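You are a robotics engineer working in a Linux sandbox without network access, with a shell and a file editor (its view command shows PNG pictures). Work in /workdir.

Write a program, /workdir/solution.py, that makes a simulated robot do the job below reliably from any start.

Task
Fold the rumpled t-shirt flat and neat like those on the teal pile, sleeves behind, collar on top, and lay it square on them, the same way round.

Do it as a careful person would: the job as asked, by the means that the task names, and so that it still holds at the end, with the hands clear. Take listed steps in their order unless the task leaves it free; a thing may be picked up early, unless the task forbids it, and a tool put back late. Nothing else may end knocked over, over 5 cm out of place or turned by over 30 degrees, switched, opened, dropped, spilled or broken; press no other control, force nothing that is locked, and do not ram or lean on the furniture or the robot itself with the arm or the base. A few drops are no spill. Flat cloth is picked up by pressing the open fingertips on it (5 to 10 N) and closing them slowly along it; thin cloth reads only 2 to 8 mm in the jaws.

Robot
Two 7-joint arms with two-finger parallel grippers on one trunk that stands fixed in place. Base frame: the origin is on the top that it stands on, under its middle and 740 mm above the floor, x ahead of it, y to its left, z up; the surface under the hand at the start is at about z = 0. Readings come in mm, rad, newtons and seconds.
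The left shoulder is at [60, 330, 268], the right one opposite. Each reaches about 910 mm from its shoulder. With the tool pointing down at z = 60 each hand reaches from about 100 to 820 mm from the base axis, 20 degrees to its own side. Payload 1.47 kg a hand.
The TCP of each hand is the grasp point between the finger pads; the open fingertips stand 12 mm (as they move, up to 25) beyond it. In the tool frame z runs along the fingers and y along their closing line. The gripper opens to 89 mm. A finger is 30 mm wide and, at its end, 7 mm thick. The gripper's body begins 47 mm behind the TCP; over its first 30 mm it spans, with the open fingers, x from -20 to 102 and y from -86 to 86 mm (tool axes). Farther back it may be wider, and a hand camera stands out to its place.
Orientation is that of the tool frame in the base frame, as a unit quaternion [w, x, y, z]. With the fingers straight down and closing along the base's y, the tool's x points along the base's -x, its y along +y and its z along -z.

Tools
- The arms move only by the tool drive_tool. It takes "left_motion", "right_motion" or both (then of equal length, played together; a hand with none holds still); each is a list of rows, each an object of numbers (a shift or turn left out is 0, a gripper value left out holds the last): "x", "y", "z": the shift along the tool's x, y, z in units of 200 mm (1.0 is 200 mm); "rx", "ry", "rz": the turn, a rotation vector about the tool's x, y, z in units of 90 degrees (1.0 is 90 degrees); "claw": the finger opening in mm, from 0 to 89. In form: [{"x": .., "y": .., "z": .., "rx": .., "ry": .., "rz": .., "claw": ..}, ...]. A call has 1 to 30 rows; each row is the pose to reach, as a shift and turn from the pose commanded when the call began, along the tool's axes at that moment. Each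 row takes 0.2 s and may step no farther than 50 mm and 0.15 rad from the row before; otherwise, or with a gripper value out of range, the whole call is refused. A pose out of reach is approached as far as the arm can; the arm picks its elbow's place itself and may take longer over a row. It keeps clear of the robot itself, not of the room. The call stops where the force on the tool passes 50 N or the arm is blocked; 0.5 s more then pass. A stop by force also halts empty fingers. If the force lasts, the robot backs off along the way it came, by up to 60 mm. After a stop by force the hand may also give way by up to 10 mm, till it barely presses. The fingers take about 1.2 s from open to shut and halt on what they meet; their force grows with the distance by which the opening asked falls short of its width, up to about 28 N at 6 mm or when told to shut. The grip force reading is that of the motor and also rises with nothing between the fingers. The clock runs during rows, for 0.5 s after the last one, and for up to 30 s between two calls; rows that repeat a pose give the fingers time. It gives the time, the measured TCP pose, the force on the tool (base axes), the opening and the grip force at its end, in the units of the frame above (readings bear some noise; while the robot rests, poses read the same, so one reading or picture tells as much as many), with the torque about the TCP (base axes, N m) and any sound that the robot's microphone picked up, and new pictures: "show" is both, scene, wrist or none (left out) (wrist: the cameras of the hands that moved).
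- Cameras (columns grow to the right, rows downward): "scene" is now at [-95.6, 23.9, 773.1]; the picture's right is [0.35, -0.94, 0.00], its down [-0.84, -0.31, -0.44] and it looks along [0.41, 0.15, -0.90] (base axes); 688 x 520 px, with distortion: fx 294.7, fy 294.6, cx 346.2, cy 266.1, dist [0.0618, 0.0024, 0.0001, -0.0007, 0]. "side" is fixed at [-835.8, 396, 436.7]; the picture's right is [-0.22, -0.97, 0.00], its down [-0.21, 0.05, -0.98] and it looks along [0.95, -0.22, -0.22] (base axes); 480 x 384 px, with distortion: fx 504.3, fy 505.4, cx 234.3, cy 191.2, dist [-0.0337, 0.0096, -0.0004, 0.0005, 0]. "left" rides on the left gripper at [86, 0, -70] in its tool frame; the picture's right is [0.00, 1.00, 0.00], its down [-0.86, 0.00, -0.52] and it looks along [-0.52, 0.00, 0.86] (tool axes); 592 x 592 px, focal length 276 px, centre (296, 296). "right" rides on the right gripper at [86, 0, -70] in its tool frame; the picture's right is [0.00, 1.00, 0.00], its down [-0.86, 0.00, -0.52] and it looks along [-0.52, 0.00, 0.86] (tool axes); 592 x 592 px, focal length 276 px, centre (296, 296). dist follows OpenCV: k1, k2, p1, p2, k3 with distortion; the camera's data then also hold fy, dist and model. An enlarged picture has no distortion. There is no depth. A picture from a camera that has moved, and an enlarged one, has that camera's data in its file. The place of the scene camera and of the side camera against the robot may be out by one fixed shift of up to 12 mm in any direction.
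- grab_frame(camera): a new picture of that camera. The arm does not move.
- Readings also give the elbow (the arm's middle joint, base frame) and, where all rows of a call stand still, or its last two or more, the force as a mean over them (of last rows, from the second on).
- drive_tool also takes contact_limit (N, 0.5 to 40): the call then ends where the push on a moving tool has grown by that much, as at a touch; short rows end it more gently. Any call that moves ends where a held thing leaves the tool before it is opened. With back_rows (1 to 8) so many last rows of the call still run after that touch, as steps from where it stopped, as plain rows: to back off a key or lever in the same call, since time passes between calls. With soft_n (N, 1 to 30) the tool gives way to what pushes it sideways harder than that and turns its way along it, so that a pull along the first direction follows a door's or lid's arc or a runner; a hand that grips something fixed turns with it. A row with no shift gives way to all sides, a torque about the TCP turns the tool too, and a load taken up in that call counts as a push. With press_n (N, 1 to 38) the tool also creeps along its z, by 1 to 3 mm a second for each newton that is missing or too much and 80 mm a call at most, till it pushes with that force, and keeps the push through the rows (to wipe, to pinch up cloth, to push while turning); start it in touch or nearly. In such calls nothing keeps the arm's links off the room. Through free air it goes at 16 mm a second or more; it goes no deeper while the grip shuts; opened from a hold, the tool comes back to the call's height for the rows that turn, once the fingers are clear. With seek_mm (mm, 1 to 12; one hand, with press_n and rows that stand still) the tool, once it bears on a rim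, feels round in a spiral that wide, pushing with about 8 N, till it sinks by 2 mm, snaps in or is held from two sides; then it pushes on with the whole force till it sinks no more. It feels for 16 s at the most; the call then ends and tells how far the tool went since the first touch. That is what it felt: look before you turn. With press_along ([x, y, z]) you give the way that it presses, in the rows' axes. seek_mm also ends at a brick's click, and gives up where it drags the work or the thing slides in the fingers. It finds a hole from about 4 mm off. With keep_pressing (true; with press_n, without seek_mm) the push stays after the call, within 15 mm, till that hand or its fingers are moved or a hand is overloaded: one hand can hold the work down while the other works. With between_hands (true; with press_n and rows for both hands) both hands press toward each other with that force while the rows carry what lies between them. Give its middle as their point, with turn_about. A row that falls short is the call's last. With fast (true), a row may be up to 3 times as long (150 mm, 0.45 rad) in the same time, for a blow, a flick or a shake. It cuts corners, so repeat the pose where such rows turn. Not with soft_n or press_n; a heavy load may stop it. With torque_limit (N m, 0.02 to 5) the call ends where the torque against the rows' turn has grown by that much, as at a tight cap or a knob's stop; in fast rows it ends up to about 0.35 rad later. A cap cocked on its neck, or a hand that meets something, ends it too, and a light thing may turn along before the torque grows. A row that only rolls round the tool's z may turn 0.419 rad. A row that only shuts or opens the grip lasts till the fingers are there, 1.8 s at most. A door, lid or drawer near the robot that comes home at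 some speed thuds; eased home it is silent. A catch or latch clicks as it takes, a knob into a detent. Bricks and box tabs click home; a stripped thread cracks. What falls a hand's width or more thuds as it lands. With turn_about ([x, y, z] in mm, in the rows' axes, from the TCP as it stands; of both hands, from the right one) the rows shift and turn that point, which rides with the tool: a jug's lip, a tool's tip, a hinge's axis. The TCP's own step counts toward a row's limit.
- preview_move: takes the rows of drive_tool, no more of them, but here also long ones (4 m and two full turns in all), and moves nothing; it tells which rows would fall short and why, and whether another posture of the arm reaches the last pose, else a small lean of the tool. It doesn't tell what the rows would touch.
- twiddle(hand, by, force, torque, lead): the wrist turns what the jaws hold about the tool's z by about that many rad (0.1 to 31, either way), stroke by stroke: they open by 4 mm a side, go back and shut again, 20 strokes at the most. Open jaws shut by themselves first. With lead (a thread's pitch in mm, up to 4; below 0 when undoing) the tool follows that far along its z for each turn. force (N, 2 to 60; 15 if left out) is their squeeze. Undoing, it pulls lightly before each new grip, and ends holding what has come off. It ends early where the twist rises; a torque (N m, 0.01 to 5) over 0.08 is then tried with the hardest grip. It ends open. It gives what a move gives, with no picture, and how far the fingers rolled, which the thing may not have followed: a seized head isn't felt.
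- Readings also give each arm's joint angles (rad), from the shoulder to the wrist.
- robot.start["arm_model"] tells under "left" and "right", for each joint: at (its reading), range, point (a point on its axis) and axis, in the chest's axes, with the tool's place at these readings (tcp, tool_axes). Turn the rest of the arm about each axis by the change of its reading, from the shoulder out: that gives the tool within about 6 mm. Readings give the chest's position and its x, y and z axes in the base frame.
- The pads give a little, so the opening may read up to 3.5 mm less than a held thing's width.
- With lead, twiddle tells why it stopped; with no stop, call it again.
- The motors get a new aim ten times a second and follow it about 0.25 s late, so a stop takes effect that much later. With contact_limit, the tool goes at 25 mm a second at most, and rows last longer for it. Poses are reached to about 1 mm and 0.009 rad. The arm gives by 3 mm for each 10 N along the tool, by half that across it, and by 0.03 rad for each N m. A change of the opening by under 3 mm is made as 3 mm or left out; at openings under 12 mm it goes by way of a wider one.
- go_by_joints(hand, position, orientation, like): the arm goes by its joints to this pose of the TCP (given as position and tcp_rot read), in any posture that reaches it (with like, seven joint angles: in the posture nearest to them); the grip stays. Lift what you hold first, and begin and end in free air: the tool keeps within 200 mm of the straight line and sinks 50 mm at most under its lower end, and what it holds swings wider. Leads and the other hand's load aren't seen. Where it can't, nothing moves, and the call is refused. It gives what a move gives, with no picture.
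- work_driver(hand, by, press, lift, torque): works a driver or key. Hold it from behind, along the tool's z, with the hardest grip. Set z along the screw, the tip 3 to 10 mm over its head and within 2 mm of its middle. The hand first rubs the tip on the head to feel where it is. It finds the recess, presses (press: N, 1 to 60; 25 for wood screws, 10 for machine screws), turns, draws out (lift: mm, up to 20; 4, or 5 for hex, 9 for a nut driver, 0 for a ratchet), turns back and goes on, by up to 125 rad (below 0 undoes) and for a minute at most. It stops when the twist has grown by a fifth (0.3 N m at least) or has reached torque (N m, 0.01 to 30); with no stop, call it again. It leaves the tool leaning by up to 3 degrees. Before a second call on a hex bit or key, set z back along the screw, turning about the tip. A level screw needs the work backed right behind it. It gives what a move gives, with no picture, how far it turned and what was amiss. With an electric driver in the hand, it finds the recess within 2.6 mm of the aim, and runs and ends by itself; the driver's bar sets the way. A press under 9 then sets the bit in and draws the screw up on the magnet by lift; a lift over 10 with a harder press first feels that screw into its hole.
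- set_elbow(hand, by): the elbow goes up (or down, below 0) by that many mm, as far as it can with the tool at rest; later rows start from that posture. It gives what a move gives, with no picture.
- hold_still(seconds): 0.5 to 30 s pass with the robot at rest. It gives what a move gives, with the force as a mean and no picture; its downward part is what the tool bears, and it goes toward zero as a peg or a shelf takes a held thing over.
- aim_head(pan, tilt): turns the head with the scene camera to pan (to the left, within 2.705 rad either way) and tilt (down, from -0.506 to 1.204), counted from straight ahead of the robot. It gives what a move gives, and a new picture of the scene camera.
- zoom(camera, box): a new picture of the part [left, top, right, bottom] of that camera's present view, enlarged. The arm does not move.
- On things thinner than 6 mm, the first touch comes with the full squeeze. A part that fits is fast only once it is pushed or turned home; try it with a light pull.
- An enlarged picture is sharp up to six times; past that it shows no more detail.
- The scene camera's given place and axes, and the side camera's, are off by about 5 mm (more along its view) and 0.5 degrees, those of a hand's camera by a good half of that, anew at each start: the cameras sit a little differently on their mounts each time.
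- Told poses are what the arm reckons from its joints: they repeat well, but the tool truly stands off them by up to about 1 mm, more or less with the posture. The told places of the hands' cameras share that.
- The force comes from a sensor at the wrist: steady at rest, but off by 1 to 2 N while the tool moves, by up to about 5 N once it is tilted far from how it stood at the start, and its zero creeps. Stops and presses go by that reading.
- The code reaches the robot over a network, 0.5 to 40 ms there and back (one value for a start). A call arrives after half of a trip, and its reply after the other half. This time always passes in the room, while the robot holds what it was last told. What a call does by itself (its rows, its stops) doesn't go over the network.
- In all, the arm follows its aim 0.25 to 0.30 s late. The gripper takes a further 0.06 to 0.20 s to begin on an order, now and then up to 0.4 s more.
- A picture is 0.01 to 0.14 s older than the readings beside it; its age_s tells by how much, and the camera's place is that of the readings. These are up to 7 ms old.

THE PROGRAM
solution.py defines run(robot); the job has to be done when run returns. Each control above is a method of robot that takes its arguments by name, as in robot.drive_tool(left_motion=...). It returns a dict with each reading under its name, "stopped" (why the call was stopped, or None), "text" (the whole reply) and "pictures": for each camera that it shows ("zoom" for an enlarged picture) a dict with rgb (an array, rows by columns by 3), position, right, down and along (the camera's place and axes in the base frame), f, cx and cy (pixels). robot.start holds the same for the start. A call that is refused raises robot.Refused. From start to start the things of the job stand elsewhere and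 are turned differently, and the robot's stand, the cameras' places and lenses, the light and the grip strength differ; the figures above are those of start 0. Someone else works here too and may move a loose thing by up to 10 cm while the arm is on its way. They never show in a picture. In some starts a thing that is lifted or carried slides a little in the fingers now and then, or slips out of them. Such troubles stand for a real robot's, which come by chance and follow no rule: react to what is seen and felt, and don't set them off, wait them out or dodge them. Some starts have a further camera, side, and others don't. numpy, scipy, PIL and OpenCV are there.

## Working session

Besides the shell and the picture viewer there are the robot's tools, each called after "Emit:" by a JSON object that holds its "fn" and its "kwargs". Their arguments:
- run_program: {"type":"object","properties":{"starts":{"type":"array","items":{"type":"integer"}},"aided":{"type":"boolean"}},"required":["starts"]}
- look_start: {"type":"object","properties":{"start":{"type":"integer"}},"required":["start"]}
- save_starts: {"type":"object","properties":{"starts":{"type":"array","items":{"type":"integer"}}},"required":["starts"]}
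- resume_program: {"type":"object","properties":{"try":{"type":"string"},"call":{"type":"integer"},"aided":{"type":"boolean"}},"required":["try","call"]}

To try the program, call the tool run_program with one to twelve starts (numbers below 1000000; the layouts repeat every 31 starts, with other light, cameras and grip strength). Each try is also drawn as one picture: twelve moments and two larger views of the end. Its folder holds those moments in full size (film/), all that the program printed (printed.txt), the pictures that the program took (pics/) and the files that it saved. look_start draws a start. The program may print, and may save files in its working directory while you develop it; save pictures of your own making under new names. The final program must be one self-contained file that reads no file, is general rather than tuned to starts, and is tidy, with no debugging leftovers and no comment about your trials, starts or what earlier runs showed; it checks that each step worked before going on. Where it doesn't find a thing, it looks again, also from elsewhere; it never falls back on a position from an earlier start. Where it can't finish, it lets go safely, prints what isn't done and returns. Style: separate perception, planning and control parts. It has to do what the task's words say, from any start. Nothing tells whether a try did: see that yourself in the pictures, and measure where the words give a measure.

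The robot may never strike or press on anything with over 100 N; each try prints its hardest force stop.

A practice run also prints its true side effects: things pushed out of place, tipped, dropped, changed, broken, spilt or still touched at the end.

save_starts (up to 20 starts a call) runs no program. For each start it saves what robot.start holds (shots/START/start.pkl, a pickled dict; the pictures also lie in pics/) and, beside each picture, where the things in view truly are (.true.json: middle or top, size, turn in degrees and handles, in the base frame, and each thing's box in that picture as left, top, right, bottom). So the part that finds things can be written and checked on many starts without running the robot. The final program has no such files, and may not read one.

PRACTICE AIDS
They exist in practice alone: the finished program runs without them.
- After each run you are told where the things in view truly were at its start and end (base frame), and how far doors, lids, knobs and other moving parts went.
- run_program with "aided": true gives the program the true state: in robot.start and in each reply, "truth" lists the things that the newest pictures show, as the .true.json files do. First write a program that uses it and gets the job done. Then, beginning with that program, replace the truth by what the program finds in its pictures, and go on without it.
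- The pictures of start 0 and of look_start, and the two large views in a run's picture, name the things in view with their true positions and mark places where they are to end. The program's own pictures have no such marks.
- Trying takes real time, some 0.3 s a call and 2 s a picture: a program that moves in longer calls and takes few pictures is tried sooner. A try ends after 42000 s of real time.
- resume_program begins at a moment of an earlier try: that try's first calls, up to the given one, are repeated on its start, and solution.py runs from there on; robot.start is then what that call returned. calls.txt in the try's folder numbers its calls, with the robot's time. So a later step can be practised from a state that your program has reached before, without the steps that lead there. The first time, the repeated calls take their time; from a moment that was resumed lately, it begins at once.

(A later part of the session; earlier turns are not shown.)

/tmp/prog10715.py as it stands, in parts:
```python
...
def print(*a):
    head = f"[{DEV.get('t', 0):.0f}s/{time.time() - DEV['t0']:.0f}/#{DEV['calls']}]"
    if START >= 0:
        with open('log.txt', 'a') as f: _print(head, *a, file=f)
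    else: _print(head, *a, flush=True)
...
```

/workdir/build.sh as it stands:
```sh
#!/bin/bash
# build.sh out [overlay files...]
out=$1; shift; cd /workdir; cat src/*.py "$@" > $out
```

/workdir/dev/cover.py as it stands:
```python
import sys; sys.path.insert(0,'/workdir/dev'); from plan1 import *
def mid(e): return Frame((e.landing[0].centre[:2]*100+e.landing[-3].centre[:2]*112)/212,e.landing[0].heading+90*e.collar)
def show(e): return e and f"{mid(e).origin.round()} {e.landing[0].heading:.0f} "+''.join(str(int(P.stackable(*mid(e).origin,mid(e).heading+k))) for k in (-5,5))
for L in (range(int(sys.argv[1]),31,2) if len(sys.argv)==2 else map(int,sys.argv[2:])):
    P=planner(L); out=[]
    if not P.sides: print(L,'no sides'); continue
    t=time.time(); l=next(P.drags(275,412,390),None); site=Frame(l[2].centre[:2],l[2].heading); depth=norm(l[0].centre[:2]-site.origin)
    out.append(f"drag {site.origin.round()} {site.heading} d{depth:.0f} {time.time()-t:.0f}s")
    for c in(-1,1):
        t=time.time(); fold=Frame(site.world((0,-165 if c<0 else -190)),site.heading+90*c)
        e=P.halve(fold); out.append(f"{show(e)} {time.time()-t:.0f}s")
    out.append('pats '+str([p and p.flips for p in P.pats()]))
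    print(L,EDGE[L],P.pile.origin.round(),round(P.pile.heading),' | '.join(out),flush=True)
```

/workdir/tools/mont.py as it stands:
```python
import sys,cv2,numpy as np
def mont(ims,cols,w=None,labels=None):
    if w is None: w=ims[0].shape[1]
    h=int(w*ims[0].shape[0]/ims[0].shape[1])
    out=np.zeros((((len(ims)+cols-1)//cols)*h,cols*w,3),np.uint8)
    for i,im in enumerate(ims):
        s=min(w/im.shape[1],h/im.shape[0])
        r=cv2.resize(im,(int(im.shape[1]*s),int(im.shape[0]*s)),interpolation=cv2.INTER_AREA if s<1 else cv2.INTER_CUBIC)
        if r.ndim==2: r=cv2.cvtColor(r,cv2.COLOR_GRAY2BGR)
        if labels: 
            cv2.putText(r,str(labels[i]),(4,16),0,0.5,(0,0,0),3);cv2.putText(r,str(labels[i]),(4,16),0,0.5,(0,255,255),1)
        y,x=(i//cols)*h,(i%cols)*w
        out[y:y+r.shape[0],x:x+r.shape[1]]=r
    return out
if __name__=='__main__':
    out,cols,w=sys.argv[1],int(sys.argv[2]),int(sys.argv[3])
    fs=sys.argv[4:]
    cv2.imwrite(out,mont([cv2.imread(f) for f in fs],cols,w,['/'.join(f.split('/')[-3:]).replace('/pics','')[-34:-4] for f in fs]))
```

```bash
cd /workdir; ./build.sh /tmp/sol.py; python -m pyflakes /tmp/sol.py; (python dev/runmock.py 16 "rounds=4,lg=20,state=ctl.flat((280,-230),0,True)" > /tmp/m16.txt 2>&1 &) ; python dev/runmock.py 0 "rounds=4,lg=20,state=ctl.flat((380,-150),0,True)" > /tmp/m0.txt 2>&1; sleep 20; grep -v "held\|truth" /tmp/m16.txt | cut -c1-200; grep -v "held\|truth" /tmp/m0.txt | cut -c1-200
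```

```text
[15s/3/#10] pile (array([259.3, 117.8]), np.float64(-150.0), [('left', 1), ('right', 1), ('right', -1)]) []
[33s/5/#23] shirt (picture 6) at [ 278. -230.] area 1380 seen 0.94 len 512
[33s/5/#23]       shoulders [[445.0, -106.0], [443.0, -357.0]]
[33s/5/#23]       hem [[85.0, -91.0], [96.0, -268.0]]
[33s/7/#23] ERRAND lay 1 ('left', 'right') pinch [ 444. -232.    0.] 89 252 landing [ 520. -245.  417.] [ 178. -245.   25.] 90 {'left': 0, 'right': 1}
[44s/9/#29]    pinched l: [ 445. -106.    3.] z=[-0. -0. -1.] o=3.8 F=[0.2, -0.0, 6.7] r: [ 443. -357.    3.] z=[ 0.  0. -1.] o=4.3 F=[0.0, -0.0, 6.8]
[48s/10/#31]    stopped: stopped: contact limit
[49s/11/#33]       hanging (np.int64(374), np.False_)
[49s/12/#33]       fitted [ 520. -245.  394.] [ 178. -245.   25.] 90 248
[68s/15/#43] shirt (picture 8) at [ 297. -254.] area 1384 seen 0.80 len 509
[68s/15/#43]       body ([377.0, -245.0], 180)
[68s/15/#43]       print_in None
[68s/15/#43]       fold_line None
[68s/15/#43]       end_places [[485.0, -382.0], [485.0, -110.0]]
[68s/17/#43] ERRAND lay -1 ('left', 'right') pinch [ 485. -246.    0.] 90 272 landing [ 535. -245.  432.] [ 178. -245.   25.] 90 {'left': 0, 'right': 1}
[82s/19/#50]    pinched l: [ 485. -110.    3.] z=[ 0. -0. -1.] o=4.5 F=[-0.1, -0.1, 7.1] r: [ 485. -382.    3.] z=[ 0. -0. -1.] o=4.5 F=[0.1, -0.6, 7.4]
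[85s/20/#52]    stopped: stopped: contact limit
[87s/21/#54]       hanging (np.int64(402), np.True_)
[87s/21/#54]       fitted [ 565. -245.  422.] [ 178. -245.   25.] 90 269
[105s/25/#64] shirt (picture 10) at [ 322. -245.] area 1368 seen 0.84 len 512
[105s/25/#64]       body ([252.0, -245.0], 0)
[105s/25/#64]       print_in [150.0, -1.0]
[105s/25/#64]       fold_line ([310.0, -246.0], 0)
[105s/30/#64] ERRAND halve -1 ('left', 'right') pinch [ 310. -246.    0.] 90 245 landing [ 386. -225.  265.] [280. -41.  12.] 30 {'left': 0, 'right': 0}
[116s/31/#71]    pinched l: [ 310. -123.    3.] z=[ 0. -0. -1.] o=3.9 F=[0.0, 0.3, 6.9] r: [ 310. -368.    6.] z=[-0.    0.21 -0.98] o=3.8 F=[0.2, -0.1, 7.1]
[120s/33/#73]    stopped: stopped: contact limit
[121s/33/#74]       fitted [ 386. -225.  265.] [280. -41.  12.] 30 240
[137s/37/#87] shirt (picture 11) at [ 311. -104.] area 831 seen 0.91 len 484
[137s/37/#87]       print_in [96.0, -2.0]
[137s/37/#87]       pack ([322.0, -122.0], -61)
[138s/39/#89] pile (array([259.6, 117.2]), np.float64(-150.0), [('left', 1), ('right', 1), ('right', -1)]) []
[138s/40/#89] ERRAND stack 0 ('left', 'right') pinch [387. -55.   0.] 119 140 landing [320.  59. 422.] [315.  67.  56.] 30 {'left': 0, 'right': 1}
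[148s/42/#95]    pinched l: [353.   5.   6.] z=[ 0.1  -0.18 -0.98] o=6.1 F=[-0.2, -0.3, 6.8] r: [ 422. -116.    6.] z=[-0.1   0.18 -0.98] o=6.8 F=[0.2, 0.3, 7.5]
[196s/55/#124] Not done: the shirt does not lie folded on the pile.
{'x': (8, 10), 'y': (-2, 7), 'z': (41, 71), 'neck': [13.0, 103.0, 44.0]}
[19s/5/#10] pile (array([236.2, -50.9]), np.float64(6.3), [('left', 1), ('right', 1), ('right', -1)]) []
[37s/7/#24] shirt (picture 6) at [ 380. -151.] area 1100 seen 0.81 len 512
[37s/7/#24]       shoulders [[545.0, -23.0], [545.0, -279.0]]
[37s/7/#24]       hem [[199.0, -303.0], [430.0, -350.0]]
[37s/9/#24] ERRAND lay 1 ('left', 'right') pinch [ 545. -151.    0.] 90 256 landing [579. 285. 417.] [197. 285.  25.] 90 {'left': 0, 'right': 1}
[47s/11/#31]    pinched l: [545. -23.   3.] z=[ 0. -0. -1.] o=3.6 F=[-0.7, -0.1, 6.9] r: [ 545. -279.    3.] z=[ 0.  0. -1.] o=4.3 F=[-0.0, -0.2, 7.0]
[53s/15/#34]    stopped: stopped: contact limit
[54s/16/#36]       hanging (np.int64(362), np.False_)
[54s/16/#36]       fitted [544. 285. 382.] [197. 285.  25.] 90 254
[70s/20/#46] shirt (picture 8) at [333. 283.] area 1182 seen 1.00 len 477
[70s/20/#46]       body ([316.0, 277.0], 176)
[70s/20/#46]       print_in None
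[70s/20/#46]       fold_line None
[70s/20/#46]       end_places [[519.0, 129.0], [519.0, 401.0]]
[70s/21/#46] ERRAND lay -1 ('left', 'right') pinch [519. 265.   0.] 90 273 landing [575. 285. 432.] [178. 285.  25.] 90 {'left': 0, 'right': 1}
[81s/23/#53]    pinched l: [519. 401.   3.] z=[-0.  0. -1.] o=3.9 F=[-0.2, -0.8, 7.0] r: [519. 129.   3.] z=[ 0.  0. -1.] o=3.2 F=[0.2, 0.5, 6.7]
[85s/24/#55]    stopped: stopped: contact limit
[86s/25/#57]       hanging (np.int64(398), np.True_)
[86s/25/#57]       fitted [561. 285. 418.] [178. 285.  25.] 90 268
[104s/28/#67] shirt (picture 10) at [334. 304.] area 1221 seen 0.99 len 480
[104s/28/#67]       body ([314.0, 305.0], 1)
[104s/28/#67]       print_in [88.0, -0.0]
[104s/28/#67]       fold_line ([310.0, 305.0], 1)
[104s/31/#67] ERRAND halve -1 ('left', 'right') pinch [310. 305.   0.] 91 245 landing [442. 304. 265.] [230. 304.  12.] 90 {'left': 0, 'right': 1}
[118s/32/#74]    pinched l: [308. 427.   6.] z=[ 0.   -0.21 -0.98] o=3.9 F=[0.1, 0.2, 7.5] r: [312. 183.   3.] z=[ 0.  0. -1.] o=3.9 F=[0.3, 0.1, 6.9]
[121s/33/#76]    stopped: stopped: contact limit
[122s/34/#77]       fitted [442. 304. 265.] [230. 304.  12.] 90 241
[139s/37/#87] shirt (picture 11) at [330. 267.] area 795 seen 1.00 len 421
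[139s/37/#87]       print_in [105.0, -2.0]
[139s/37/#87]       pack ([330.0, 300.0], 0)
[147s/39/#93] pile (array([238.4, -53.7]), np.float64(5.7), [('left', 1), ('right', 1), ('right', -1)]) []
[147s/39/#93] ERRAND stack 0 ('left', 'right') pinch [304. 210.   0.] 180 140 landing [ 224. -137.  422.] [ 223. -127.   56.] 186 {'left': 0, 'right': 1}
[164s/41/#106]    pinched l: [234. 211.   6.] z=[-0.21  0.   -0.98] o=6.9 F=[-0.6, 0.0, 6.8] r: [374. 210.   9.] z=[-0.41  0.   -0.91] o=5.1 F=[0.2, -0.0, 6.9]
[168s/42/#108]    pinched l: [234. 211.   6.] z=[-0.21  0.   -0.98] o=6.9 F=[0.2, 0.0, 6.9] r: [374. 210.   9.] z=[-0.41  0.   -0.91] o=6.0 F=[0.4, 0.3, 7.3]
[217s/54/#135] Not done: the shirt does not lie folded on the pile.
{'x': (-8, 0), 'y': (-14, 14), 'z': (30, 72), 'neck': [-1.0, 107.0, 44.0]}
python3.13: No module named pyflakes
```

```bash
cd /workdir; cat dev/log.sh; dev/log.sh 017 82 | cut -c1-220; python dev/states.py 017 82
```

```text
#!/bin/bash
r=$1; shift
for s in "$@"; do echo "=== $s"; grep -v "held\|truth\|print_in\| None$\|changed by as much\|pinched" /workdir/runs/${r}_start$s/log.txt | sed 's/np.float64//g; s/array//g; s/F=\[[^]]*\]//g; s/\.0\b//g; s/  */ /g; s/(.left., .right.)//; s/\/[0-9]*\/#/#/; s/{.*}$//; s/shirt (picture \([0-9]*\)) at .* area/pic\1 area/' | cut -c1-150; done
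=== 82
[28s#12] pile (([ 95.1, 510.6]), (-173.7), []) [([98, 513, 31], 186), ([96, 517, 10], 183)]
[43s#20] SLIDE [ 95. 511.] [280. 390.]
[73s#31] slid l: [264. 540. 179.] z=[ 0.05 -0.4 -0.91] o=70.1 r: [ 380. -400. 385.] z=[-0. -0. -1.] o=89 
[81s#34] pile (([300.3, 394.3]), (-168), [('right', 1)]) [([304, 396, 31], 193), ([286, 387, 10], 188)]
[99s#40] pic8 area 359 seen 1.00 len 271
[99s#40] ERRAND draw out 0 ('right',) pinch [158. 18. 0.] -63 0 landing [311. 241. 550.] [ 311. -254. 25.] -90 
[129s#53] pic9 area 546 seen 1.00 len 451
[129s#53] ERRAND spread 0  pinch [295. -58. 0.] 95 415 landing [443. -29. 320.] [178. -29. 25.] 90 
[137s#57] ! left hand out of reach, approached as far as the arm can: row 8 (row 8: the arm would meet the other arm; short by 15 mm and 0.07 rad)
[158s#65] fitted [443. -29. 320.] [178. -29. 25.] 90 477
[178s#76] pic10 area 848 seen 1.00 len 492
[178s#76] hem [[358, 68], [159, 204]]
[178s#76] ERRAND lay -1  pinch [258. 136. 0.] 146 241 landing [435. 10. 432.] [178. 10. 25.] 90 
[216s#104] hanging (np.int64(410), np.True_)
[216s#104] fitted [500. 10. 430.] [178. 10. 25.] 90 260
[235s#115] pic12 area 798 seen 0.69 len 423
[235s#115] body ([278, -2], -2)
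[235s#115] end_places [[395, 119], [393, -131]]
[235s#115] ERRAND lay 1  pinch [394. -6. 0.] 90 250 landing [440. 10. 417.] [178. 10. 25.] 90 
[259s#125] hanging (300, np.False_)
[259s#125] fitted [440. 10. 320.] [178. 10. 25.] 90 279
[277s#136] pic14 area 768 seen 1.00 len 429
[277s#136] ERRAND draw out 0 ('right',) pinch [342. 143. 0.] 55 0 landing [ 311. -299. 550.] [311. 196. 25.] 90 
[324s#164] pic15 area 634 seen 0.97 len 485
[324s#164] ERRAND spread 0  pinch [251. -12. 0.] 73 452 landing [443. -29. 320.] [178. -29. 25.] 90 
[354s#177] fitted [443. -29. 320.] [178. -29. 25.] 90 500
[373s#188] pic16 area 767 seen 1.00 len 504
[373s#188] hem [[340, 91], [173, 191]]
[373s#188] ERRAND lay -1  pinch [257. 141. 0.] 149 195 landing [435. 10. 432.] [178. 10. 25.] 90 
[410s#212] hanging (np.int64(426), np.True_)
[410s#212] fitted [500. 10. 446.] [178. 10. 25.] 90 227
[429s#223] pic18 area 704 seen 0.73 len 380
[429s#223] hem [[177, -124], [390, -123]]
[429s#223] ERRAND lay -1  pinch [ 283. -123. 0.] 0 213 landing [435. 10. 432.] [178. 10. 25.] 90 
[468s#244] hanging (np.int64(314), np.False_)
[468s#244] fitted [390. 10. 334.] [178. 10. 25.] 90 231
[486s#257] pic20 area 764 seen 0.85 len 407
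[486s#257] body ([270, 37], 3)
[486s#257] end_places [[395, 170], [331, -84]]
[486s#257] ERRAND lay 1  pinch [363. 43. 0.] 76 262 landing [440. 10. 417.] [178. 10. 25.] 90 
[508s#268] hanging (np.int64(406), np.False_)
[508s#268] fitted [440. 10. 426.] [178. 10. 25.] 90 279
[543s#299] pic22 area 636 seen 1.00 len 403
[543s#299] ERRAND draw out 0 ('right',) pinch [ 138. -176. 0.] -118 0 landing [ 311. -299. 550.] [311. 196. 25.] -90 
[589s#324] pic23 area 556 seen 0.96 len 422
[589s#324] ERRAND spread 0  pinch [295. 62. 0.] 87 386 landing [443. -29. 320.] [178. -29. 25.] 90 
[612s#333] fitted [443. -29. 320.] [178. -29. 25.] 90 430
[630s#344] pic24 area 703 seen 1.00 len 446
[630s#344] shoulders [[166, 168], [367, 23]]
[630s#344] hem [[370, 4], [276, -182]]
[630s#344] ERRAND lay 1  pinch [266. 96. 0.] 144 247 landing [440. 10. 417.] [178. 10. 25.] 90 
[657s#358] hanging (np.int64(418), np.False_)
[657s#358] fitted [440. 10. 438.] [178. 10. 25.] 90 278
[675s#373] Not done: the shirt does not lie folded on the pile.
[690s#382] SLIDE [295. 398.] [ 95. 531.]
[718s#390] slid l: [261. 565. 180.] z=[-0.4 -0.08 -0.91] o=69.1 r: [ 380. -400. 385.] z=[-0. 0. -1.] o=39.7 
[726s#393] SLIDE [114. 516.] [ 95. 531.]
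[738s#395] slid l: [260. 564. 180.] z=[-0.4 -0.08 -0.91] o=70.1 r: [ 380. -400. 385.] z=[-0. 0. -1.] o=39.7 
```

View /workdir/view/a.png

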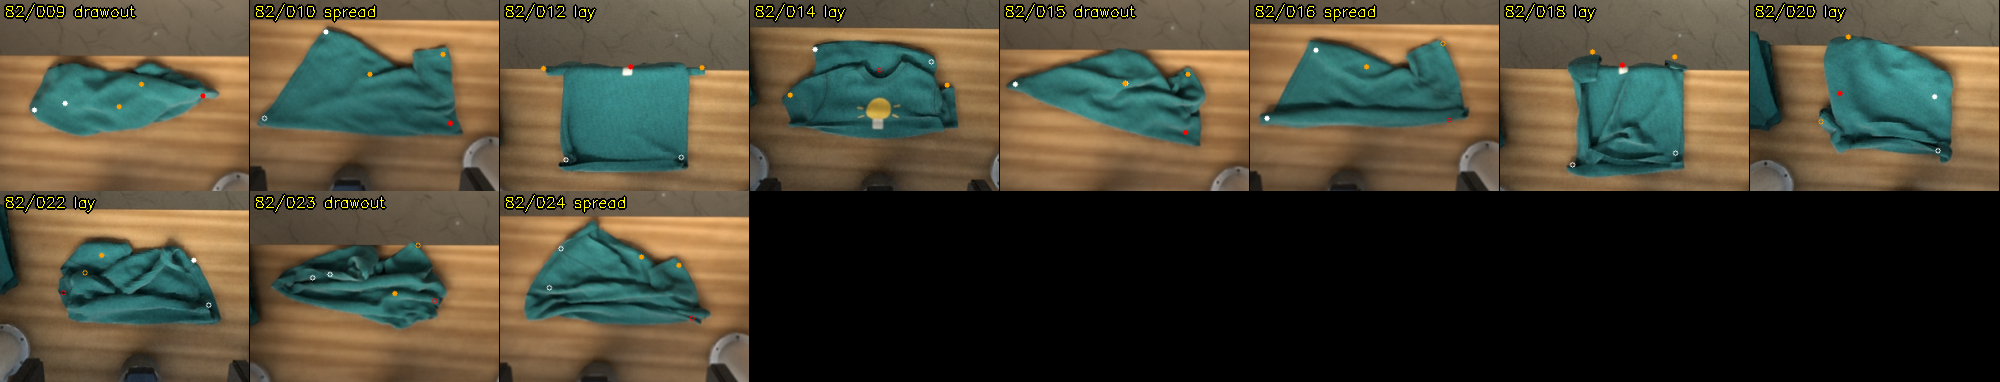

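```bash
cd /workdir; cat dev/states.py dev/looks.py dev/hemreach.py; ls runs/017_start82 | head -80
```

```text
"""All shirt states seen in runs, as (name, after, Shirt, truth, picture record)."""
import sys; sys.path.insert(0,'/workdir/dev'); from looks import *
def states(run,starts=None,only=None):
    for folder in sorted(glob.glob(f'/workdir/runs/{run}_start*'),key=lambda f:int(f.split('start')[1])):
        s=int(folder.split('start')[1])
        if starts and s not in starts: continue
        fs=sorted(glob.glob(folder+'/[0-9]*.png')); last='start'
        ns=[int(x) for x in open(folder+'/states.txt')] if os.path.exists(folder+'/states.txt') else None
        for f,g in zip(fs,fs[1:]+['']):
            if 'look' in f and (int(os.path.basename(f)[:3]) in ns if ns else 'look' not in g):
                d=load(f); last=d.get('last',last).replace(' ','')
                if only and last not in only: continue
                if d['pile']:
                    sh=Shirt.find([d['pic']],np.ones(GRID.shape[:2],bool),Frame(*d['pile']))
                    if sh:
                        if not d['shirt']: d['shirt']=dict(centre=[*sh.middle,0],own_corners=[],neck=[0,0,0])
                        yield f"{s}/{os.path.basename(f)[:3]}",last,sh,d['shirt'],d
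            elif 'scene' in f: last=os.path.basename(f)[4:].split('_')[0]
def mark(im,d,pts,col,half=(230,300),mm=2,r=5):
    c=np.array(d['shirt']['centre'][:2])
    for p in np.atleast_2d(pts):
        q=(c+half-p[:2])/mm; cv2.circle(im,(int(q[1]),int(q[0])),r,col,1 if r>2 else -1)
if __name__=='__main__':
    run=sys.argv[1]; rows=[]
    for s in map(int,sys.argv[2:]):
        ims=[];lab=[]
        for n,last,sh,t,d in states(run,[s]):
            if last=='start': continue
            im=topdown(d); ims.append(im); lab.append(n+' '+last)
        for k in range(0,len(ims),8):
            part=ims[k:k+8]; rows.append(mont(part+[0*ims[0]]*(8-len(part)),8,250,lab[k:k+8]+['']*(8-len(part))))
    cv2.imwrite('/workdir/view/a.png',np.vstack(rows))
"""looks.py out cols run starts... : top-down maps of every look that preceded an errand"""
import sys,glob,pickle,os,re; os.environ['OMP_NUM_THREADS']='1'; sys.path[:0]=['/workdir/tools']
exec(''.join(open(f).read() for f in sorted(glob.glob('/workdir/src/*.py'))))
from mont import mont
def load(f):
    d=pickle.load(open(f[:-4]+'.pkl','rb')); d['pic']['rgb']=cv2.imread(f[:-4]+'.png')[...,::-1].copy(); d['shirt']=next((t for t in d['truth'] or [] if t['name']=='teal t-shirt'),None); return d
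def topdown(d,c=None,half=(230,300),mm=2,z=4,marks=True):
    t=d['shirt']; c=np.array(t['centre'][:2]) if c is None else c
    g=c-np.moveaxis(np.indices((int(2*half[0]/mm),int(2*half[1]/mm))),0,-1)*mm+half
    im=cv2.remap(d['pic']['rgb'][...,::-1],pixels(d['pic'],raised(g,z)).astype(np.float32),None,cv2.INTER_LINEAR)
    if t and marks:
        for p,col in zip(t['own_corners']+[t['neck']],[(255,255,255)]*2+[(0,160,255)]*2+[(0,0,255)]):
            q=(c+half-p[:2])/mm; cv2.circle(im,(int(q[1]),int(q[0])),3,col,-1 if p[2]<6 else 1)
    return im
if __name__=='__main__':
    out,cols,run=sys.argv[1:4]; ims=[];lab=[]
    for s in sys.argv[4:]:
        fs=sorted(glob.glob(f'/workdir/runs/{run}_start{s}/[0-9]*.png')); last='start'
        for f,g in zip(fs,fs[1:]+['']):
            if 'look' in f and 'look' not in g:
                d=load(f)
                if d['shirt']: ims.append(topdown(d)); lab.append(f"{s}/{os.path.basename(f)[:3]} {last}")
            elif 'scene' in f: last=os.path.basename(f)[4:].split('_')[0]
    cv2.imwrite(out,mont(ims,int(cols),ims[0].shape[1],lab))
import sys; sys.path.insert(0,'/workdir/dev'); from plan1 import *
for L in map(int,sys.argv[1:]):
    P=planner(L)
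    if not P.sides: continue
    l=next(P.drags(473,300,543),None); site=Frame(l[2].centre[:2],l[2].heading); print(L,P.pile.origin.round(),site.origin.round(),site.heading)
    for x in (254,216,178):
        if x>site.origin[0]+5: continue
        S=Frame(vec(x,site.origin[1]),site.heading); out=[]
        for name,pts in (('hem',[(92,-197),(208,33)]),('sh',[(25,-218),(210,-50)])):
            for s in (-P.open_side,P.open_side):
                pl=S.world(np.array(pts)*(s,1)); out.append(f"{name}{'out' if s==P.open_side else 'in'} {int(any(P.pick(p,HANDS) for p,_ in pair_pinches(pl)))}")
        print('    ',x,*out,'drag',bool(P.can(drag(S,500,300,285))),flush=True)
001_look.pkl
001_look.png
002_look.pkl
002_look.png
003_look.pkl
003_look.png
004_look.pkl
004_look.png
005_look.pkl
005_look.png
006_look.pkl
006_look.png
007_look.pkl
007_look.png
008_look.pkl
008_look.png
009_look.pkl
009_look.png
010_look.pkl
010_look.png
011_hang.pkl
011_hang.png
012_look.pkl
012_look.png
013_hang.pkl
013_hang.png
014_look.pkl
014_look.png
015_look.pkl
015_look.png
016_look.pkl
016_look.png
017_hang.pkl
017_hang.png
018_look.pkl
018_look.png
019_hang.pkl
019_hang.png
020_look.pkl
020_look.png
021_hang.pkl
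021_hang.png
022_look.pkl
022_look.png
023_look.pkl
023_look.png
024_look.pkl
024_look.png
025_hang.pkl
025_hang.png
026_look.pkl
026_look.png
027_look.pkl
027_look.png
028_look.pkl
028_look.png
calls.txt
film
film.png
log.txt
pics
printed.txt
solution.py
states.txt
```

```bash
cd /workdir; (timeout 560 python dev/cover.py 0 > /tmp/c0.txt 2>&1 &); timeout 560 python dev/cover.py 1 > /tmp/c1.txt 2>&1; sleep 10; cat /tmp/c0.txt /tmp/c1.txt | sort -n | sed "s/'//g" | cut -c1-200
```

```text
0 650 [239. -53.] 6 drag [178. 285.] 90 d397 1s | [330. 304.] 90 11 3s | [330. 304.] 90 11 8s | pats [{right: 1}, {right: 0}]
1 650 [ 290. -231.] 2 drag [178.  88.] 90 d397 1s | [330. 108.] 75 11 7s | [330. 108.] 90 11 8s | pats [{right: 0}, {left: 0}]
2 500 [318. 348.] -180 drag [178.  10.] 90 d337 1s | [349. -10.] 90 11 19s | [330.  10.] 90 11 2s | pats [{left: 1}, {left: 1}]
3 450 [270. 149.] -172 drag [ 178. -186.] 90 d297 1s | [ 311. -128.] 0 11 32s | [ 330. -186.] 90 11 2s | pats [{left: 0}, {left: 0}]
4 450 [285. 296.] 174 drag [178. -29.] 90 d297 1s | [311. -49.] 105 11 30s | [330. -49.] 90 11 2s | pats [{left: 1}, {left: 1}]
5 450 [205. 143.] 167 drag [ 178. -206.] 90 d297 1s | [ 311. -128.] 0 11 23s | [ 330. -226.] 90 11 2s | pats [{left: 1}, {left: 1}]
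6 450 [206. 101.] -159 drag [ 178. -245.] 90 d297 1s | [ 292. -147.] 15 11 20s | [ 330. -226.] 90 11 2s | pats [{left: 0}, {left: 0}]
7 650 [ 268. -238.] 19 drag [159.  69.] 105 d397 1s | [330. 128.] 90 11 3s | [330. 128.] 90 11 4s | pats [{right: 1}, {left: 1}]
8 500 [229.  81.] 155 drag [ 178. -285.] 90 d337 1s | [ 387. -265.] 90 11 18s | [ 330. -304.] 90 11 2s | pats [{left: 0}, {left: 1}]
9 500 [202.  82.] 174 drag [ 178. -245.] 90 d337 1s | [ 368. -265.] 90 11 20s | [ 330. -265.] 90 11 2s | pats [{left: 0}, {left: 1}]
10 500 [185. 136.] -177 drag [ 178. -186.] 90 d337 1s | [ 387. -147.] 90 11 21s | [ 330. -206.] 90 11 2s | pats [{left: 1}, {left: 0}]
11 500 [280. 390.] 174 drag [178.  10.] 90 d337 1s | [330.  10.] 30 11 46s | [330.  10.] 90 11 2s | pats [{right: 1}, {left: 1}]
11 pushes [({left: 0}, True, True), ({left: 0}, True, True), ({left: 0}, True, True), ({left: 0}, True, True)] [(right, 1)]
12 450 [249. 135.] 152 drag [ 178. -245.] 90 d297 1s | [ 292. -147.] 15 11 22s | [ 330. -245.] 90 11 3s | pats [{left: 1}, {left: 1}]
13 500 [264. 410.] -162 drag [178.  10.] 90 d337 1s | [330.  10.] 90 11 2s | [330.  10.] 90 11 2s | pats [{left: 1}, {left: 1}]
14 450 [226.  59.] 159 drag [ 178. -304.] 90 d297 1s | None 10s | [ 330. -324.] 90 11 3s | pats [{left: 0}, {left: 1}]
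15 500 [229.  46.] -156 drag [ 178. -324.] 90 d337 1s | [ 330. -285.] 90 11 3s | [ 330. -285.] 90 11 2s | pats [{left: 0}, {left: 0}]
16 500 [259. 118.] -150 drag [ 178. -245.] 90 d337 1s | [ 330. -128.] 30 11 6s | [ 330. -226.] 90 11 3s | pats [{left: 0}, {left: 0}]
17 500 [283. 148.] 158 drag [ 178. -206.] 90 d337 1s | [ 349. -245.] 90 11 13s | [ 330. -226.] 90 11 2s | pats [{left: 0}, {left: 1}]
18 450 [231. 139.] 164 drag [ 178. -206.] 90 d297 1s | [ 311. -147.] 0 11 26s | [ 330. -226.] 90 11 2s | pats [{left: 0}, {left: 1}]
19 650 [ 275. -250.] 6 drag [178.  88.] 90 d397 1s | [330. 108.] 75 11 7s | [330.  69.] 150 11 126s | pats [{right: 1}, {left: 1}]
20 400 [280. 390.] -180 drag [178.  10.] 90 d237 1s | None 29s | [292.  10.] 90 11 2s | pats [{right: 0}, {left: 1}]
20 pushes [({left: 0}, True, True), ({left: 0}, True, True), ({left: 0}, True, True), ({left: 0}, True, True)] [(right, 1)]
21 480 [225. 112.] -177 drag [ 178. -206.] 90 d317 1s | [ 349. -245.] 90 11 18s | [ 330. -226.] 90 11 3s | pats [{left: 1}, {left: 0}]
22 450 [285. 154.] 178 drag [ 178. -167.] 90 d297 1s | [ 311. -128.] 0 11 31s | [ 330. -186.] 90 11 2s | pats [{left: 1}, {left: 1}]
23 500 [226.  33.] 176 drag [ 178. -304.] 90 d337 1s | [ 330. -226.] 15 11 23s | [ 330. -304.] 90 11 2s | pats [{left: 0}, {left: 1}]
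24 500 [205. 105.] 170 drag [ 178. -245.] 90 d337 1s | [ 349. -265.] 90 11 21s | [ 330. -245.] 90 11 3s | pats [{left: 1}, {left: 0}]
25 500 [272. 210.] -150 drag [ 178. -167.] 90 d337 1s | [ 330. -147.] 90 11 12s | [ 330. -147.] 90 11 4s | pats [{left: 0}, {left: 0}]
26 650 [ 242. -106.] 5 drag [178. 226.] 90 d397 1s | [330. 245.] 75 11 5s | [330. 245.] 90 11 9s | pats [{right: 1}, {right: 1}]
27 500 [248.  76.] 153 drag [ 178. -285.] 90 d337 1s | [ 330. -206.] 30 11 22s | [ 330. -304.] 90 11 2s | pats [{left: 1}, {left: 1}]
28 500 [328. 222.] 179 drag [ 178. -108.] 90 d337 1s | [ 330. -108.] 90 11 4s | [ 330. -108.] 90 11 2s | pats [{left: 0}, {left: 1}]
29 500 [240. 135.] -167 drag [ 178. -206.] 90 d337 1s | [ 330. -186.] 105 11 16s | [ 330. -206.] 90 11 3s | pats [{left: 0}, {left: 1}]
30 500 [329. 390.] -149 drag [178.  10.] 90 d337 1s | [330. -10.] 90 11 4s | [330. -10.] 90 11 3s | pats [{left: 1}, {left: 1}]
30 pushes [({left: 0}, True, True), ({left: 0}, True, True)] [(right, 1)]
```

```bash
cd /workdir; dev/log.sh 017 76 31 67 | cut -c1-170
```

```text
=== 76
[26s#12] pile (([227.8, 57.2]), (159.3), [('left', 1), ('left', -1), ('right', 1), ('right', -1)]) [([226, 59, 31], 159), ([232, 62, 10], 156)]
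[42s#18] pic5 area 366 seen 1.00 len 274
[42s#18] ERRAND draw out 0 ('right',) pinch [ 360. -326. 0.] -41 0 landing [ 311. -132. 550.] [ 311. -627. 25.] -90 
[71s#30] pic6 area 491 seen 1.00 len 437
[71s#30] ERRAND spread 0  pinch [ 314. -432. 0.] 89 401 landing [ 482. -363. 320.] [ 197. -363. 25.] 90 
[99s#40] fitted [ 482. -363. 320.] [ 197. -363. 25.] 90 457
[122s#51] pic7 area 789 seen 1.00 len 472
[122s#51] hem [[391, -271], [168, -151]]
[122s#51] ERRAND lay -1  pinch [ 279. -211. 0.] 152 254 landing [ 475. -304. 432.] [ 178. -304. 25.] 90 
[152s#62] hanging (np.int64(406), np.True_)
[152s#62] fitted [ 540. -304. 426.] [ 178. -304. 25.] 90 285
[172s#73] pic9 area 1056 seen 0.73 len 487
[172s#73] body ([260, -309], 1)
[172s#73] fold_line ([336, -306], 1)
[172s#73] an option has no plan
[172s#73] ERRAND draw out 0 ('right',) pinch [ 452. -506. 0.] -56 0 landing [ 311. -672. 550.] [ 311. -177. 25.] -90 
[215s#87] pic10 area 535 seen 0.97 len 459
[215s#87] ERRAND spread 0  pinch [ 341. -341. 0.] 105 425 landing [ 482. -363. 320.] [ 197. -363. 25.] 90 
[246s#97] fitted [ 482. -363. 320.] [ 197. -363. 25.] 90 488
[271s#111] pic11 area 1117 seen 0.78 len 502
[271s#111] hem [[446, -509], [447, -228]]
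[271s#111] ERRAND lay -1  pinch [ 446. -369. 0.] 90 281 landing [ 475. -304. 432.] [ 178. -304. 25.] 90 
[300s#123] hanging (np.int64(374), np.False_)
[300s#123] fitted [ 430. -304. 394.] [ 178. -304. 25.] 90 307
[320s#133] pic13 area 951 seen 0.97 len 412
[320s#133] body ([231, -318], -10)
[320s#133] end_places [[394, -219], [347, -464]]
[320s#133] ERRAND lay 1  pinch [ 370. -342. 0.] 79 250 landing [ 480. -304. 417.] [ 178. -304. 25.] 90 
[346s#144] hanging (np.int64(406), np.True_)
[346s#144] fitted [ 569. -304. 426.] [ 178. -304. 25.] 90 279
[367s#155] pic15 area 1043 seen 0.72 len 466
[367s#155] body ([364, -334], 177)
[367s#155] fold_line ([299, -325], 177)
[367s#155] ERRAND halve 1  pinch [ 299. -325. 0.] 87 245 landing [ 218. -324. 265.] [ 430. -324. 12.] 90 
[393s#166] fitted [ 218. -324. 265.] [ 430. -324. 12.] 90 269
[412s#178] pic18 area 765 seen 0.75 len 423
[412s#178] pack ([336, -332], 180)
[412s#178] PACK ([336, -332], 180) length 229 print 95 ('neck', [100, -22], 'own', [[57, 158], [82, -149], [-13, -182], [14, 185]])
[422s#184] pile (([226.8, 56.6]), (159.6), [('left', 1), ('left', -1), ('right', 1), ('right', -1)]) [([226, 59, 31], 159), ([232, 62, 10], 156)]
[422s#184] ERRAND stack 0  pinch [ 363. -242. 0.] 180 140 landing [277. 124. 422.] [273. 115. 56.] 160 
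[521s#257] STACKED [] 
[521s#257] seen extent [-126. -107.] [114. 99.] prints [([-23., -3.])]
[521s#257] local corners [[90, 88], [-122, 92], [-83, -96], [119, -56]] neck [105. -10.] own [[48, 8], [86, -16], [-23, 29], [-6, -43]]
[521s#260] The shirt lies folded on the pile.
=== 31
[35s#17] pile (([238.3, -55.5]), (6.3), [('left', 1), ('right', 1), ('right', -1)]) [([239, -53, 31], 6), ([241, -58, 10], 3)]
[53s#26] pic6 area 353 seen 0.97 len 265
[53s#26] ERRAND draw out 0 ('left',) pinch [177. 272. 0.] 115 0 landing [482. 280. 550.] [ 482. -215. 25.] 90 
[93s#46] pic8 area 508 seen 1.00 len 372
[93s#46] ERRAND spread 0  pinch [ 484. -119. 0.] 90 337 landing [539. 363. 320.] [254. 363. 25.] 90 
[120s#56] fitted [539. 363. 320.] [254. 363. 25.] 90 415
[145s#70] pic9 area 692 seen 0.97 len 447
[145s#70] hem [[419, 397], [228, 549]]
[145s#70] an option has no plan
[145s#70] ERRAND draw out 0 ('left',) pinch [409. 395. 0.] 31 0 landing [ 482. -260. 550.] [482. 235. 25.] 90 
[180s#84] pic10 area 426 seen 1.00 len 360
[180s#84] ERRAND draw out 0 ('left',) pinch [522. -79. 0.] -45 0 landing [482. 280. 550.] [ 482. -215. 25.] -90 
[188s#89] A step went wrong: the shirt has been moved
[192s#92] pic11 area 421 seen 1.00 len 360
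[192s#92] ERRAND draw out 0 ('left',) pinch [479. -82. 0.] -131 0 landing [482. 280. 550.] [ 482. -215. 25.] -90 
[220s#104] pic12 area 396 seen 1.00 len 388
[220s#104] ERRAND spread 0  pinch [466. -61. 0.] 98 352 landing [539. 363. 320.] [254. 363. 25.] 90 
[247s#113] fitted [539. 363. 320.] [254. 363. 25.] 90 475
[276s#131] pic14 area 655 seen 1.00 len 480
[276s#131] ERRAND draw out 0 ('left',) pinch [419. 401. 0.] 9 0 landing [482. 280. 550.] [ 482. -215. 25.] 90 
[309s#146] pic15 area 330 seen 1.00 len 330
[309s#146] ERRAND draw out 0 ('left',) pinch [489. 45. 0.] 130 0 landing [ 482. -260. 550.] [482. 235. 25.] 90 
[342s#161] pic17 area 552 seen 0.98 len 446
[342s#161] ERRAND spread 0  pinch [468. 50. 0.] 91 412 landing [539. 363. 320.] [254. 363. 25.] 90 
[369s#170] fitted [539. 363. 320.] [254. 363. 25.] 90 472
[389s#182] pic18 area 1075 seen 1.00 len 496
[389s#182] hem [[513, 491], [515, 225]]
[389s#182] ERRAND lay -1  pinch [514. 358. 0.] 90 265 landing [575. 285. 432.] [178. 285. 25.] 90 
[424s#194] hanging (np.int64(378), np.False_)
[424s#194] fitted [530. 285. 398.] [178. 285. 25.] 90 289
[446s#204] pic20 area 1275 seen 1.00 len 495
[446s#204] body ([274, 292], -2)
[446s#204] end_places [[499, 411], [487, 161]]
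[446s#204] ERRAND lay 1  pinch [493. 286. 0.] 87 250 landing [579. 285. 417.] [197. 285. 25.] 90 
[473s#215] hanging (np.int64(366), np.True_)
[473s#215] fitted [548. 285. 386.] [197. 285. 25.] 90 269
[492s#225] pic22 area 1231 seen 1.00 len 489
[492s#225] body ([412, 280], 179)
[492s#225] fold_line ([322, 285], 179)
[492s#225] ERRAND halve 1  pinch [322. 285. 0.] 89 245 landing [199. 285. 265.] [411. 285. 12.] 90 
[520s#236] fitted [199. 285. 265.] [411. 285. 12.] 90 270
[538s#247] pic25 area 764 seen 1.00 len 434
[538s#247] pack ([321, 282], 180)
[538s#247] PACK ([321, 282], 180) length 222 print 86 ('neck', [104, -19], 'own', [[79, 161], [89, -154], [-40, -219], [3, 193]])
[549s#253] pile (([238.8, -55.8]), (6.3), [('left', 1), ('right', 1), ('right', -1)]) [([239, -53, 31], 6), ([241, -58, 10], 3)]
[549s#253] ERRAND halve 1  pinch [425. 283. 0.] 90 245 landing [199. 285. 265.] [411. 285. 12.] 90 
[581s#264] fitted [199. 285. 265.] [411. 285. 12.] 90 257
[589s#270] Not done: the shirt does not lie folded on the pile.
=== 67
[19s#9] pile (([205. , 138.2]), (168), [('left', 1), ('right', 1)]) [([205, 143, 31], 167), ([209, 153, 10], 165)]
[46s#20] pic6 area 354 seen 1.00 len 270
[46s#20] ERRAND draw out 0 ('right',) pinch [ 285. -266. 0.] -79 0 landing [311. -34. 550.] [ 311. -529. 25.] -90 
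[78s#34] pic7 area 480 seen 1.00 len 426
[78s#34] ERRAND spread 0  pinch [ 306. -328. 0.] 93 392 landing [ 482. -265. 320.] [ 197. -265. 25.] 90 
[107s#44] fitted [ 482. -265. 320.] [ 197. -265. 25.] 90 483
[127s#56] pic8 area 838 seen 1.00 len 490
[127s#56] hem [[372, -203], [151, -59]]
[127s#56] ERRAND lay -1  pinch [ 262. -131. 0.] 147 264 landing [ 475. -206. 432.] [ 178. -206. 25.] 90 
[154s#68] hanging (np.int64(414), np.True_)
[154s#68] fitted [ 540. -206. 434.] [ 178. -206. 25.] 90 293
[174s#79] pic11 area 1025 seen 0.70 len 469
[174s#79] body ([271, -224], -2)
[174s#79] fold_line ([342, -228], -2)
[174s#79] ERRAND halve -1  pinch [ 342. -228. 0.] 88 245 landing [ 329. -244. 265.] [223. -61. 12.] 30 
[222s#89] A step went wrong: there is no way to lay the shirt down
[237s#96] pic13 area 413 seen 0.83 len 374
[237s#96] ERRAND draw out 0 ('right',) pinch [ 439. -233. 0.] -41 0 landing [ 311. -574. 550.] [311. -79. 25.] -90 
[279s#114] pic14 area 386 seen 1.00 len 398
[279s#114] ERRAND spread 0  pinch [ 294. -188. 0.] 75 363 landing [ 482. -265. 320.] [ 197. -265. 25.] 90 
[311s#125] fitted [ 482. -265. 320.] [ 197. -265. 25.] 90 430
[329s#135] pic15 area 825 seen 0.99 len 502
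[329s#135] hem [[395, -305], [340, -47]]
[329s#135] ERRAND lay -1  pinch [ 368. -176. 0.] 102 263 landing [ 475. -206. 432.] [ 178. -206. 25.] 90 
[358s#146] hanging (np.int64(410), np.True_)
[358s#146] fitted [ 540. -206. 430.] [ 178. -206. 25.] 90 295
[377s#157] ! left hand out of reach, approached as far as the arm can: row 7 (row 7: the arm would meet the other arm; short by 9 mm and 0.052 rad)
[377s#157] A step went wrong: an arm fell short
[385s#162] pic19 area 1095 seen 0.67 len 490
[385s#162] body ([266, -218], -2)
[385s#162] fold_line ([346, -226], -2)
[385s#162] ERRAND halve -1  pinch [ 346. -226. 0.] 88 245 landing [ 329. -244. 265.] [223. -61. 12.] 30 
[410s#172] A step went wrong: there is no way to lay the shirt down
[427s#180] pic21 area 412 seen 0.83 len 370
[427s#180] ERRAND draw out 0 ('right',) pinch [ 384. -258. 0.] -61 0 landing [ 311. -574. 550.] [311. -79. 25.] -90 
[471s#203] pic23 area 389 seen 1.00 len 301
[471s#203] ERRAND draw out 0 ('right',) pinch [ 258. -279. 0.] -111 0 landing [311. -34. 550.] [ 311. -529. 25.] -90 
[509s#219] pic24 area 633 seen 1.00 len 478
[509s#219] ERRAND spread 0  pinch [ 331. -290. 0.] 85 443 landing [ 482. -265. 320.] [ 197. -265. 25.] 90 
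[537s#229] fitted [ 482. -265. 320.] [ 197. -265. 25.] 90 511
[557s#241] pic25 area 1048 seen 0.79 len 514
[557s#241] hem [[446, -412], [445, -129]]
[557s#241] ERRAND lay -1  pinch [ 446. -270. 0.] 90 283 landing [ 475. -206. 432.] [ 178. -206. 25.] 90 
[583s#250] A step went wrong: a hand has no cloth
[588s#253] Not done: the shirt does not lie folded on the pile.
```

```bash
cd /workdir; python - <<'EOF'
import glob,re
for f in sorted(glob.glob('runs/01[3-7]_start*/log.txt')):
    out=[]
    for l in open(f):
        if 'ERRAND' in l:
            m=re.search(r'ERRAND ([a-z ]+) (-?\d)',l); n={'draw out':'D','spread':'S','halve':'h','stack':'K'}.get(m[1]) or ('N' if m[2]=='1' else 'H'); out.append(n)
        elif 'hanging' in l and out: out[-1]+='+' if 'True' in l else '-'
        elif 'went wrong' in l: out.append('!')
        elif 'no plan' in l: out.append('x')
        elif 'lies folded' in l: out.append('OK')
    s=int(f.split('start')[1].split('/')[0]); print(f[5:8],s,'L%d'%(s%31),' '.join(out))
EOF
```

```text
013 135 L11 D S H+ h h K D D H- D S
013 137 L13 D S H+ h h K D D D D D S
013 157 L2 D S H- N- H+ h K D H- N- N- D
013 32 L1 D S H- N+ h K x x x x x x x ! x x x x x x x ! x x x x x x ! x x x x D ! x x x x x x ! x x x x x x !
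013 34 L3 ! ! ! ! ! ! !
013 40 L9 D N- H+ h K D H- x D S D S D
013 46 L15 D S H+ h K D S D S D S D
013 50 L19 D S D x D S D S D x D S H ! D
013 56 L25 D x D S H+ D S D S D S D S
013 60 L29 D S H+ h K OK
013 62 L0 D S D S D S x D S x D S D S
013 92 L30 H- ! H- N+ h K D H- N+ H- N+ h !
016 135 L11 D S H+ h h K OK
016 34 L3 D S H+ x x D S N- H+ N- H+ N- D S N-
016 35 L4 D S H+ N- H+ N+ H+ D S N- H+ h x D
016 37 L6 D S D S H- N- H+ N- H+ D D S H+
016 45 L14 D S H+ N- H+ N+ H+ D S D S ! S D
016 47 L16 D S H+ h K OK
016 50 L19 D S D S N- H+ h K OK
016 51 L20 D S H+ N- D S D S N- D S D
016 56 L25 D S H+ h K OK
016 57 L26 D S D S x D S x D x D x D S N- D S
016 61 L30 D S H+ h K D S H- N ! N+ h !
016 62 L0 D x D S x D S N+ h K OK
017 166 L11 D S H+ h K OK
017 31 L0 D S x D D ! D S D D S H- N+ h h
017 54 L23 D S H+ h K OK
017 65 L3 D S H+ h K OK
017 66 L4 D S H+ h K OK
017 67 L5 D S H+ h ! D S H+ ! h ! D D S H !
017 68 L6 D S H+ h K OK
017 69 L7 D D S D S N- H+ h K OK
017 76 L14 D S H+ x D S H- N+ h K OK
017 81 L19 D D S H- H- H- N+ h K OK
017 82 L20 D S H+ N- D S H+ H- N- D S N-
017 88 L26 D x D S H- N+ h K OK
```

```bash
cd /workdir; cat dev/pilecheck.py; python dev/pilecheck.py 017; python dev/pilecheck.py 016; dev/log.sh 017 166 | tail -12; dev/log.sh 016 135 61 | grep -i "slid\|pile"; cat runs/017_start166/printed.txt; ls runs/ | tail -30
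```

```text
import sys; sys.argv=sys.argv[:1]+sys.argv[1:]
exec(open('/workdir/dev/looks.py').read().split("if __name__")[0])
for run in sys.argv[1:]:
  for dd in sorted(glob.glob(f'/workdir/runs/{run}_start*')):
    out=[]
    for f in sorted(glob.glob(dd+'/00[1-3]_look.png')):
        d=load(f); p=find_pile([d['pic']]); t=[t for t in d['truth'] or [] if t['name'].startswith('folded')]
        out.append(None if p is None else ((p.origin-np.array(t[-1]['centre'][:2])).round().tolist(), round(float(wrap(p.heading-t[-1]['yaw']-90)),1)) if t else 'x')
    print(dd[-9:],out)
_start166 [([6.0, -7.0], 1.2), None, ([-2.0, -10.0], 3.2)]
7_start31 [None, None, ([2.0, 4.0], 3.3)]
7_start54 ['x', 'x', ([-2.0, -6.0], 3.1)]
7_start65 [([7.0, 5.0], -1.4), 'x', ([3.0, -6.0], 3.7)]
7_start66 [([-6.0, -14.0], 3.2), None, ([-6.0, -12.0], 3.2)]
7_start67 ['x', 'x', ([-4.0, -15.0], 3.0)]
7_start68 ['x', 'x', ([2.0, -10.0], 3.3)]
7_start69 [None, ([-4.0, 6.0], 2.6), ([2.0, 7.0], 3.2)]
7_start76 [None, 'x', ([-4.0, -5.0], 3.3)]
7_start81 [None, ([1.0, 0.0], 2.3), ([-2.0, 1.0], 2.6)]
7_start82 ['x', None, ([-1.0, -6.0], 3.3)]
7_start88 [None, ([4.0, -2.0], 0.1), ([2.0, 11.0], 3.7)]
_start135 [([4.0, -5.0], 0.6), None, ([-3.0, -13.0], 2.9)]
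6_start34 [([2.0, 12.0], 3.7), 'x', ([1.0, -4.0], 3.4)]
6_start35 [([-3.0, -15.0], 2.6), None, ([-3.0, -14.0], 2.6)]
6_start37 ['x', 'x', ([1.0, -7.0], 3.6)]
6_start45 [None, 'x', ([-3.0, 3.0], 3.9)]
6_start47 ['x', 'x', ([2.0, -13.0], 2.9)]
6_start50 [None, ([4.0, 3.0], 2.9), ([2.0, 1.0], 2.9)]
6_start51 ['x', None, ([2.0, -5.0], 3.3)]
6_start56 [([6.0, -10.0], 2.6), ([9.0, -32.0], -2.7), ([2.0, -9.0], 2.6)]
6_start57 [None, ([1.0, 2.0], 0.4), ([2.0, 7.0], 3.4)]
6_start61 [([-2.0, -11.0], 3.1), None, ([-2.0, -15.0], 2.8)]
6_start62 [None, None, ([1.0, 6.0], 3.6)]
[262s#113] fitted [386. -87. 265.] [280. 96. 12.] 30 264
[291s#138] pic15 area 703 seen 1.00 len 383
[291s#138] pack ([315, 17], -60)
[291s#138] PACK ([315, 17], -60) length 224 print 95 ('neck', [102, 1], 'own', [[56, 148], [70, -127], [-5, -163], [31, 114]])
[296s#141] pile (([292.2, 384.5]), (-179.1), [('right', 1)]) [([294, 388, 31], 181), ([282, 393, 10], 176)]
[296s#141] ERRAND stack 0  pinch [380. 84. 0.] 120 140 landing [316. 304. 422.] [316. 314. 56.] 1 
[389s#213] STACKED [] 
[389s#213] seen extent [-106. -90.] [120. 102.] prints [([-4., 14.])]
[389s#213] local corners [[106, -89], [98, 97], [-97, 86], [-84, -89]] neck [112. 10.] own [[85, -3], [90, -28], [11, 32], [36, 94]]
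[389s#216] The shirt lies folded on the pile.
[391s#218] SLIDE [286. 380.] [195. 522.]
[412s#225] slid l: [364. 525. 180.] z=[-0.41 -0.01 -0.91] o=69.7 r: [ 381. -399. 385.] z=[-0. 0. -1.] o=28.1 
[27s#10] pile (([193.7, 498.6]), (174.9), []) [([195, 499, 31], 174), ([197, 512, 10], 172)]
[41s#17] SLIDE [194. 499.] [280. 390.]
[68s#27] slid l: [294. 538. 180.] z=[-0.03 -0.4 -0.91] o=69.9 r: [ 380. -399. 385.] z=[-0. -0. -1.] o=88.8 
[76s#30] pile (([291.4, 386.7]), (-179.7), [('right', 1)]) [([292, 389, 31], 180), ([281, 395, 10], 176)]
[291s#121] pile (([291.8, 387.8]), (179.7), [('right', 1)]) [([292, 389, 31], 180), ([281, 395, 10], 176)]
[380s#159] pile (([291.9, 387.1]), (-180), [('right', 1)]) [([292, 389, 31], 180), ([281, 395, 10], 176)]
[486s#232] The shirt lies folded on the pile.
[494s#234] SLIDE [299. 386.] [194. 499.]
[520s#241] slid l: [363. 498. 180.] z=[-0.4 0. -0.92] o=69.2 r: [ 380. -399. 385.] z=[-0. -0. -1.] o=28.3 
[26s#10] pile (([261.3, 492.9]), (-148.2), []) [([265, 497, 31], 211), ([263, 508, 10], 209)]
[70s#30] SLIDE [261. 493.] [325. 390.]
[85s#35] slid l: [246. 517. 180.] z=[ 0.21 -0.35 -0.91] o=69.9 r: [ 380. -400. 385.] z=[ 0. -0. -1.] o=40.3 
[93s#38] pile (([331.1, 393.9]), (-143.7), [('right', 1)]) [([333, 392, 31], 216), ([332, 401, 10], 213)]
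[244s#121] pile (([330.4, 393.7]), (-143.7), [('right', 1)]) [([333, 392, 31], 216), ([332, 401, 10], 213)]
[329s#183] STACKED ['it sticks out over the pile'] 
[329s#186] The shirt has to be folded again: it sticks out over the pile
[604s#313] Not done: the shirt does not lie folded on the pile.
[616s#321] SLIDE [331. 400.] [261. 493.]
[625s#324] slid l: [351. 372. 180.] z=[-0.24 0.33 -0.91] o=69.6 r: [ 380. -399. 385.] z=[ 0. 0. -1.] o=49.9 
013_start56
013_start60
013_start62
013_start92
014_start1
015_start2
016_start135
016_start34
016_start35
016_start37
016_start45
016_start47
016_start50
016_start51
016_start56
016_start57
016_start61
016_start62
017_start166
017_start31
017_start54
017_start65
017_start66
017_start67
017_start68
017_start69
017_start76
017_start81
017_start82
017_start88
```

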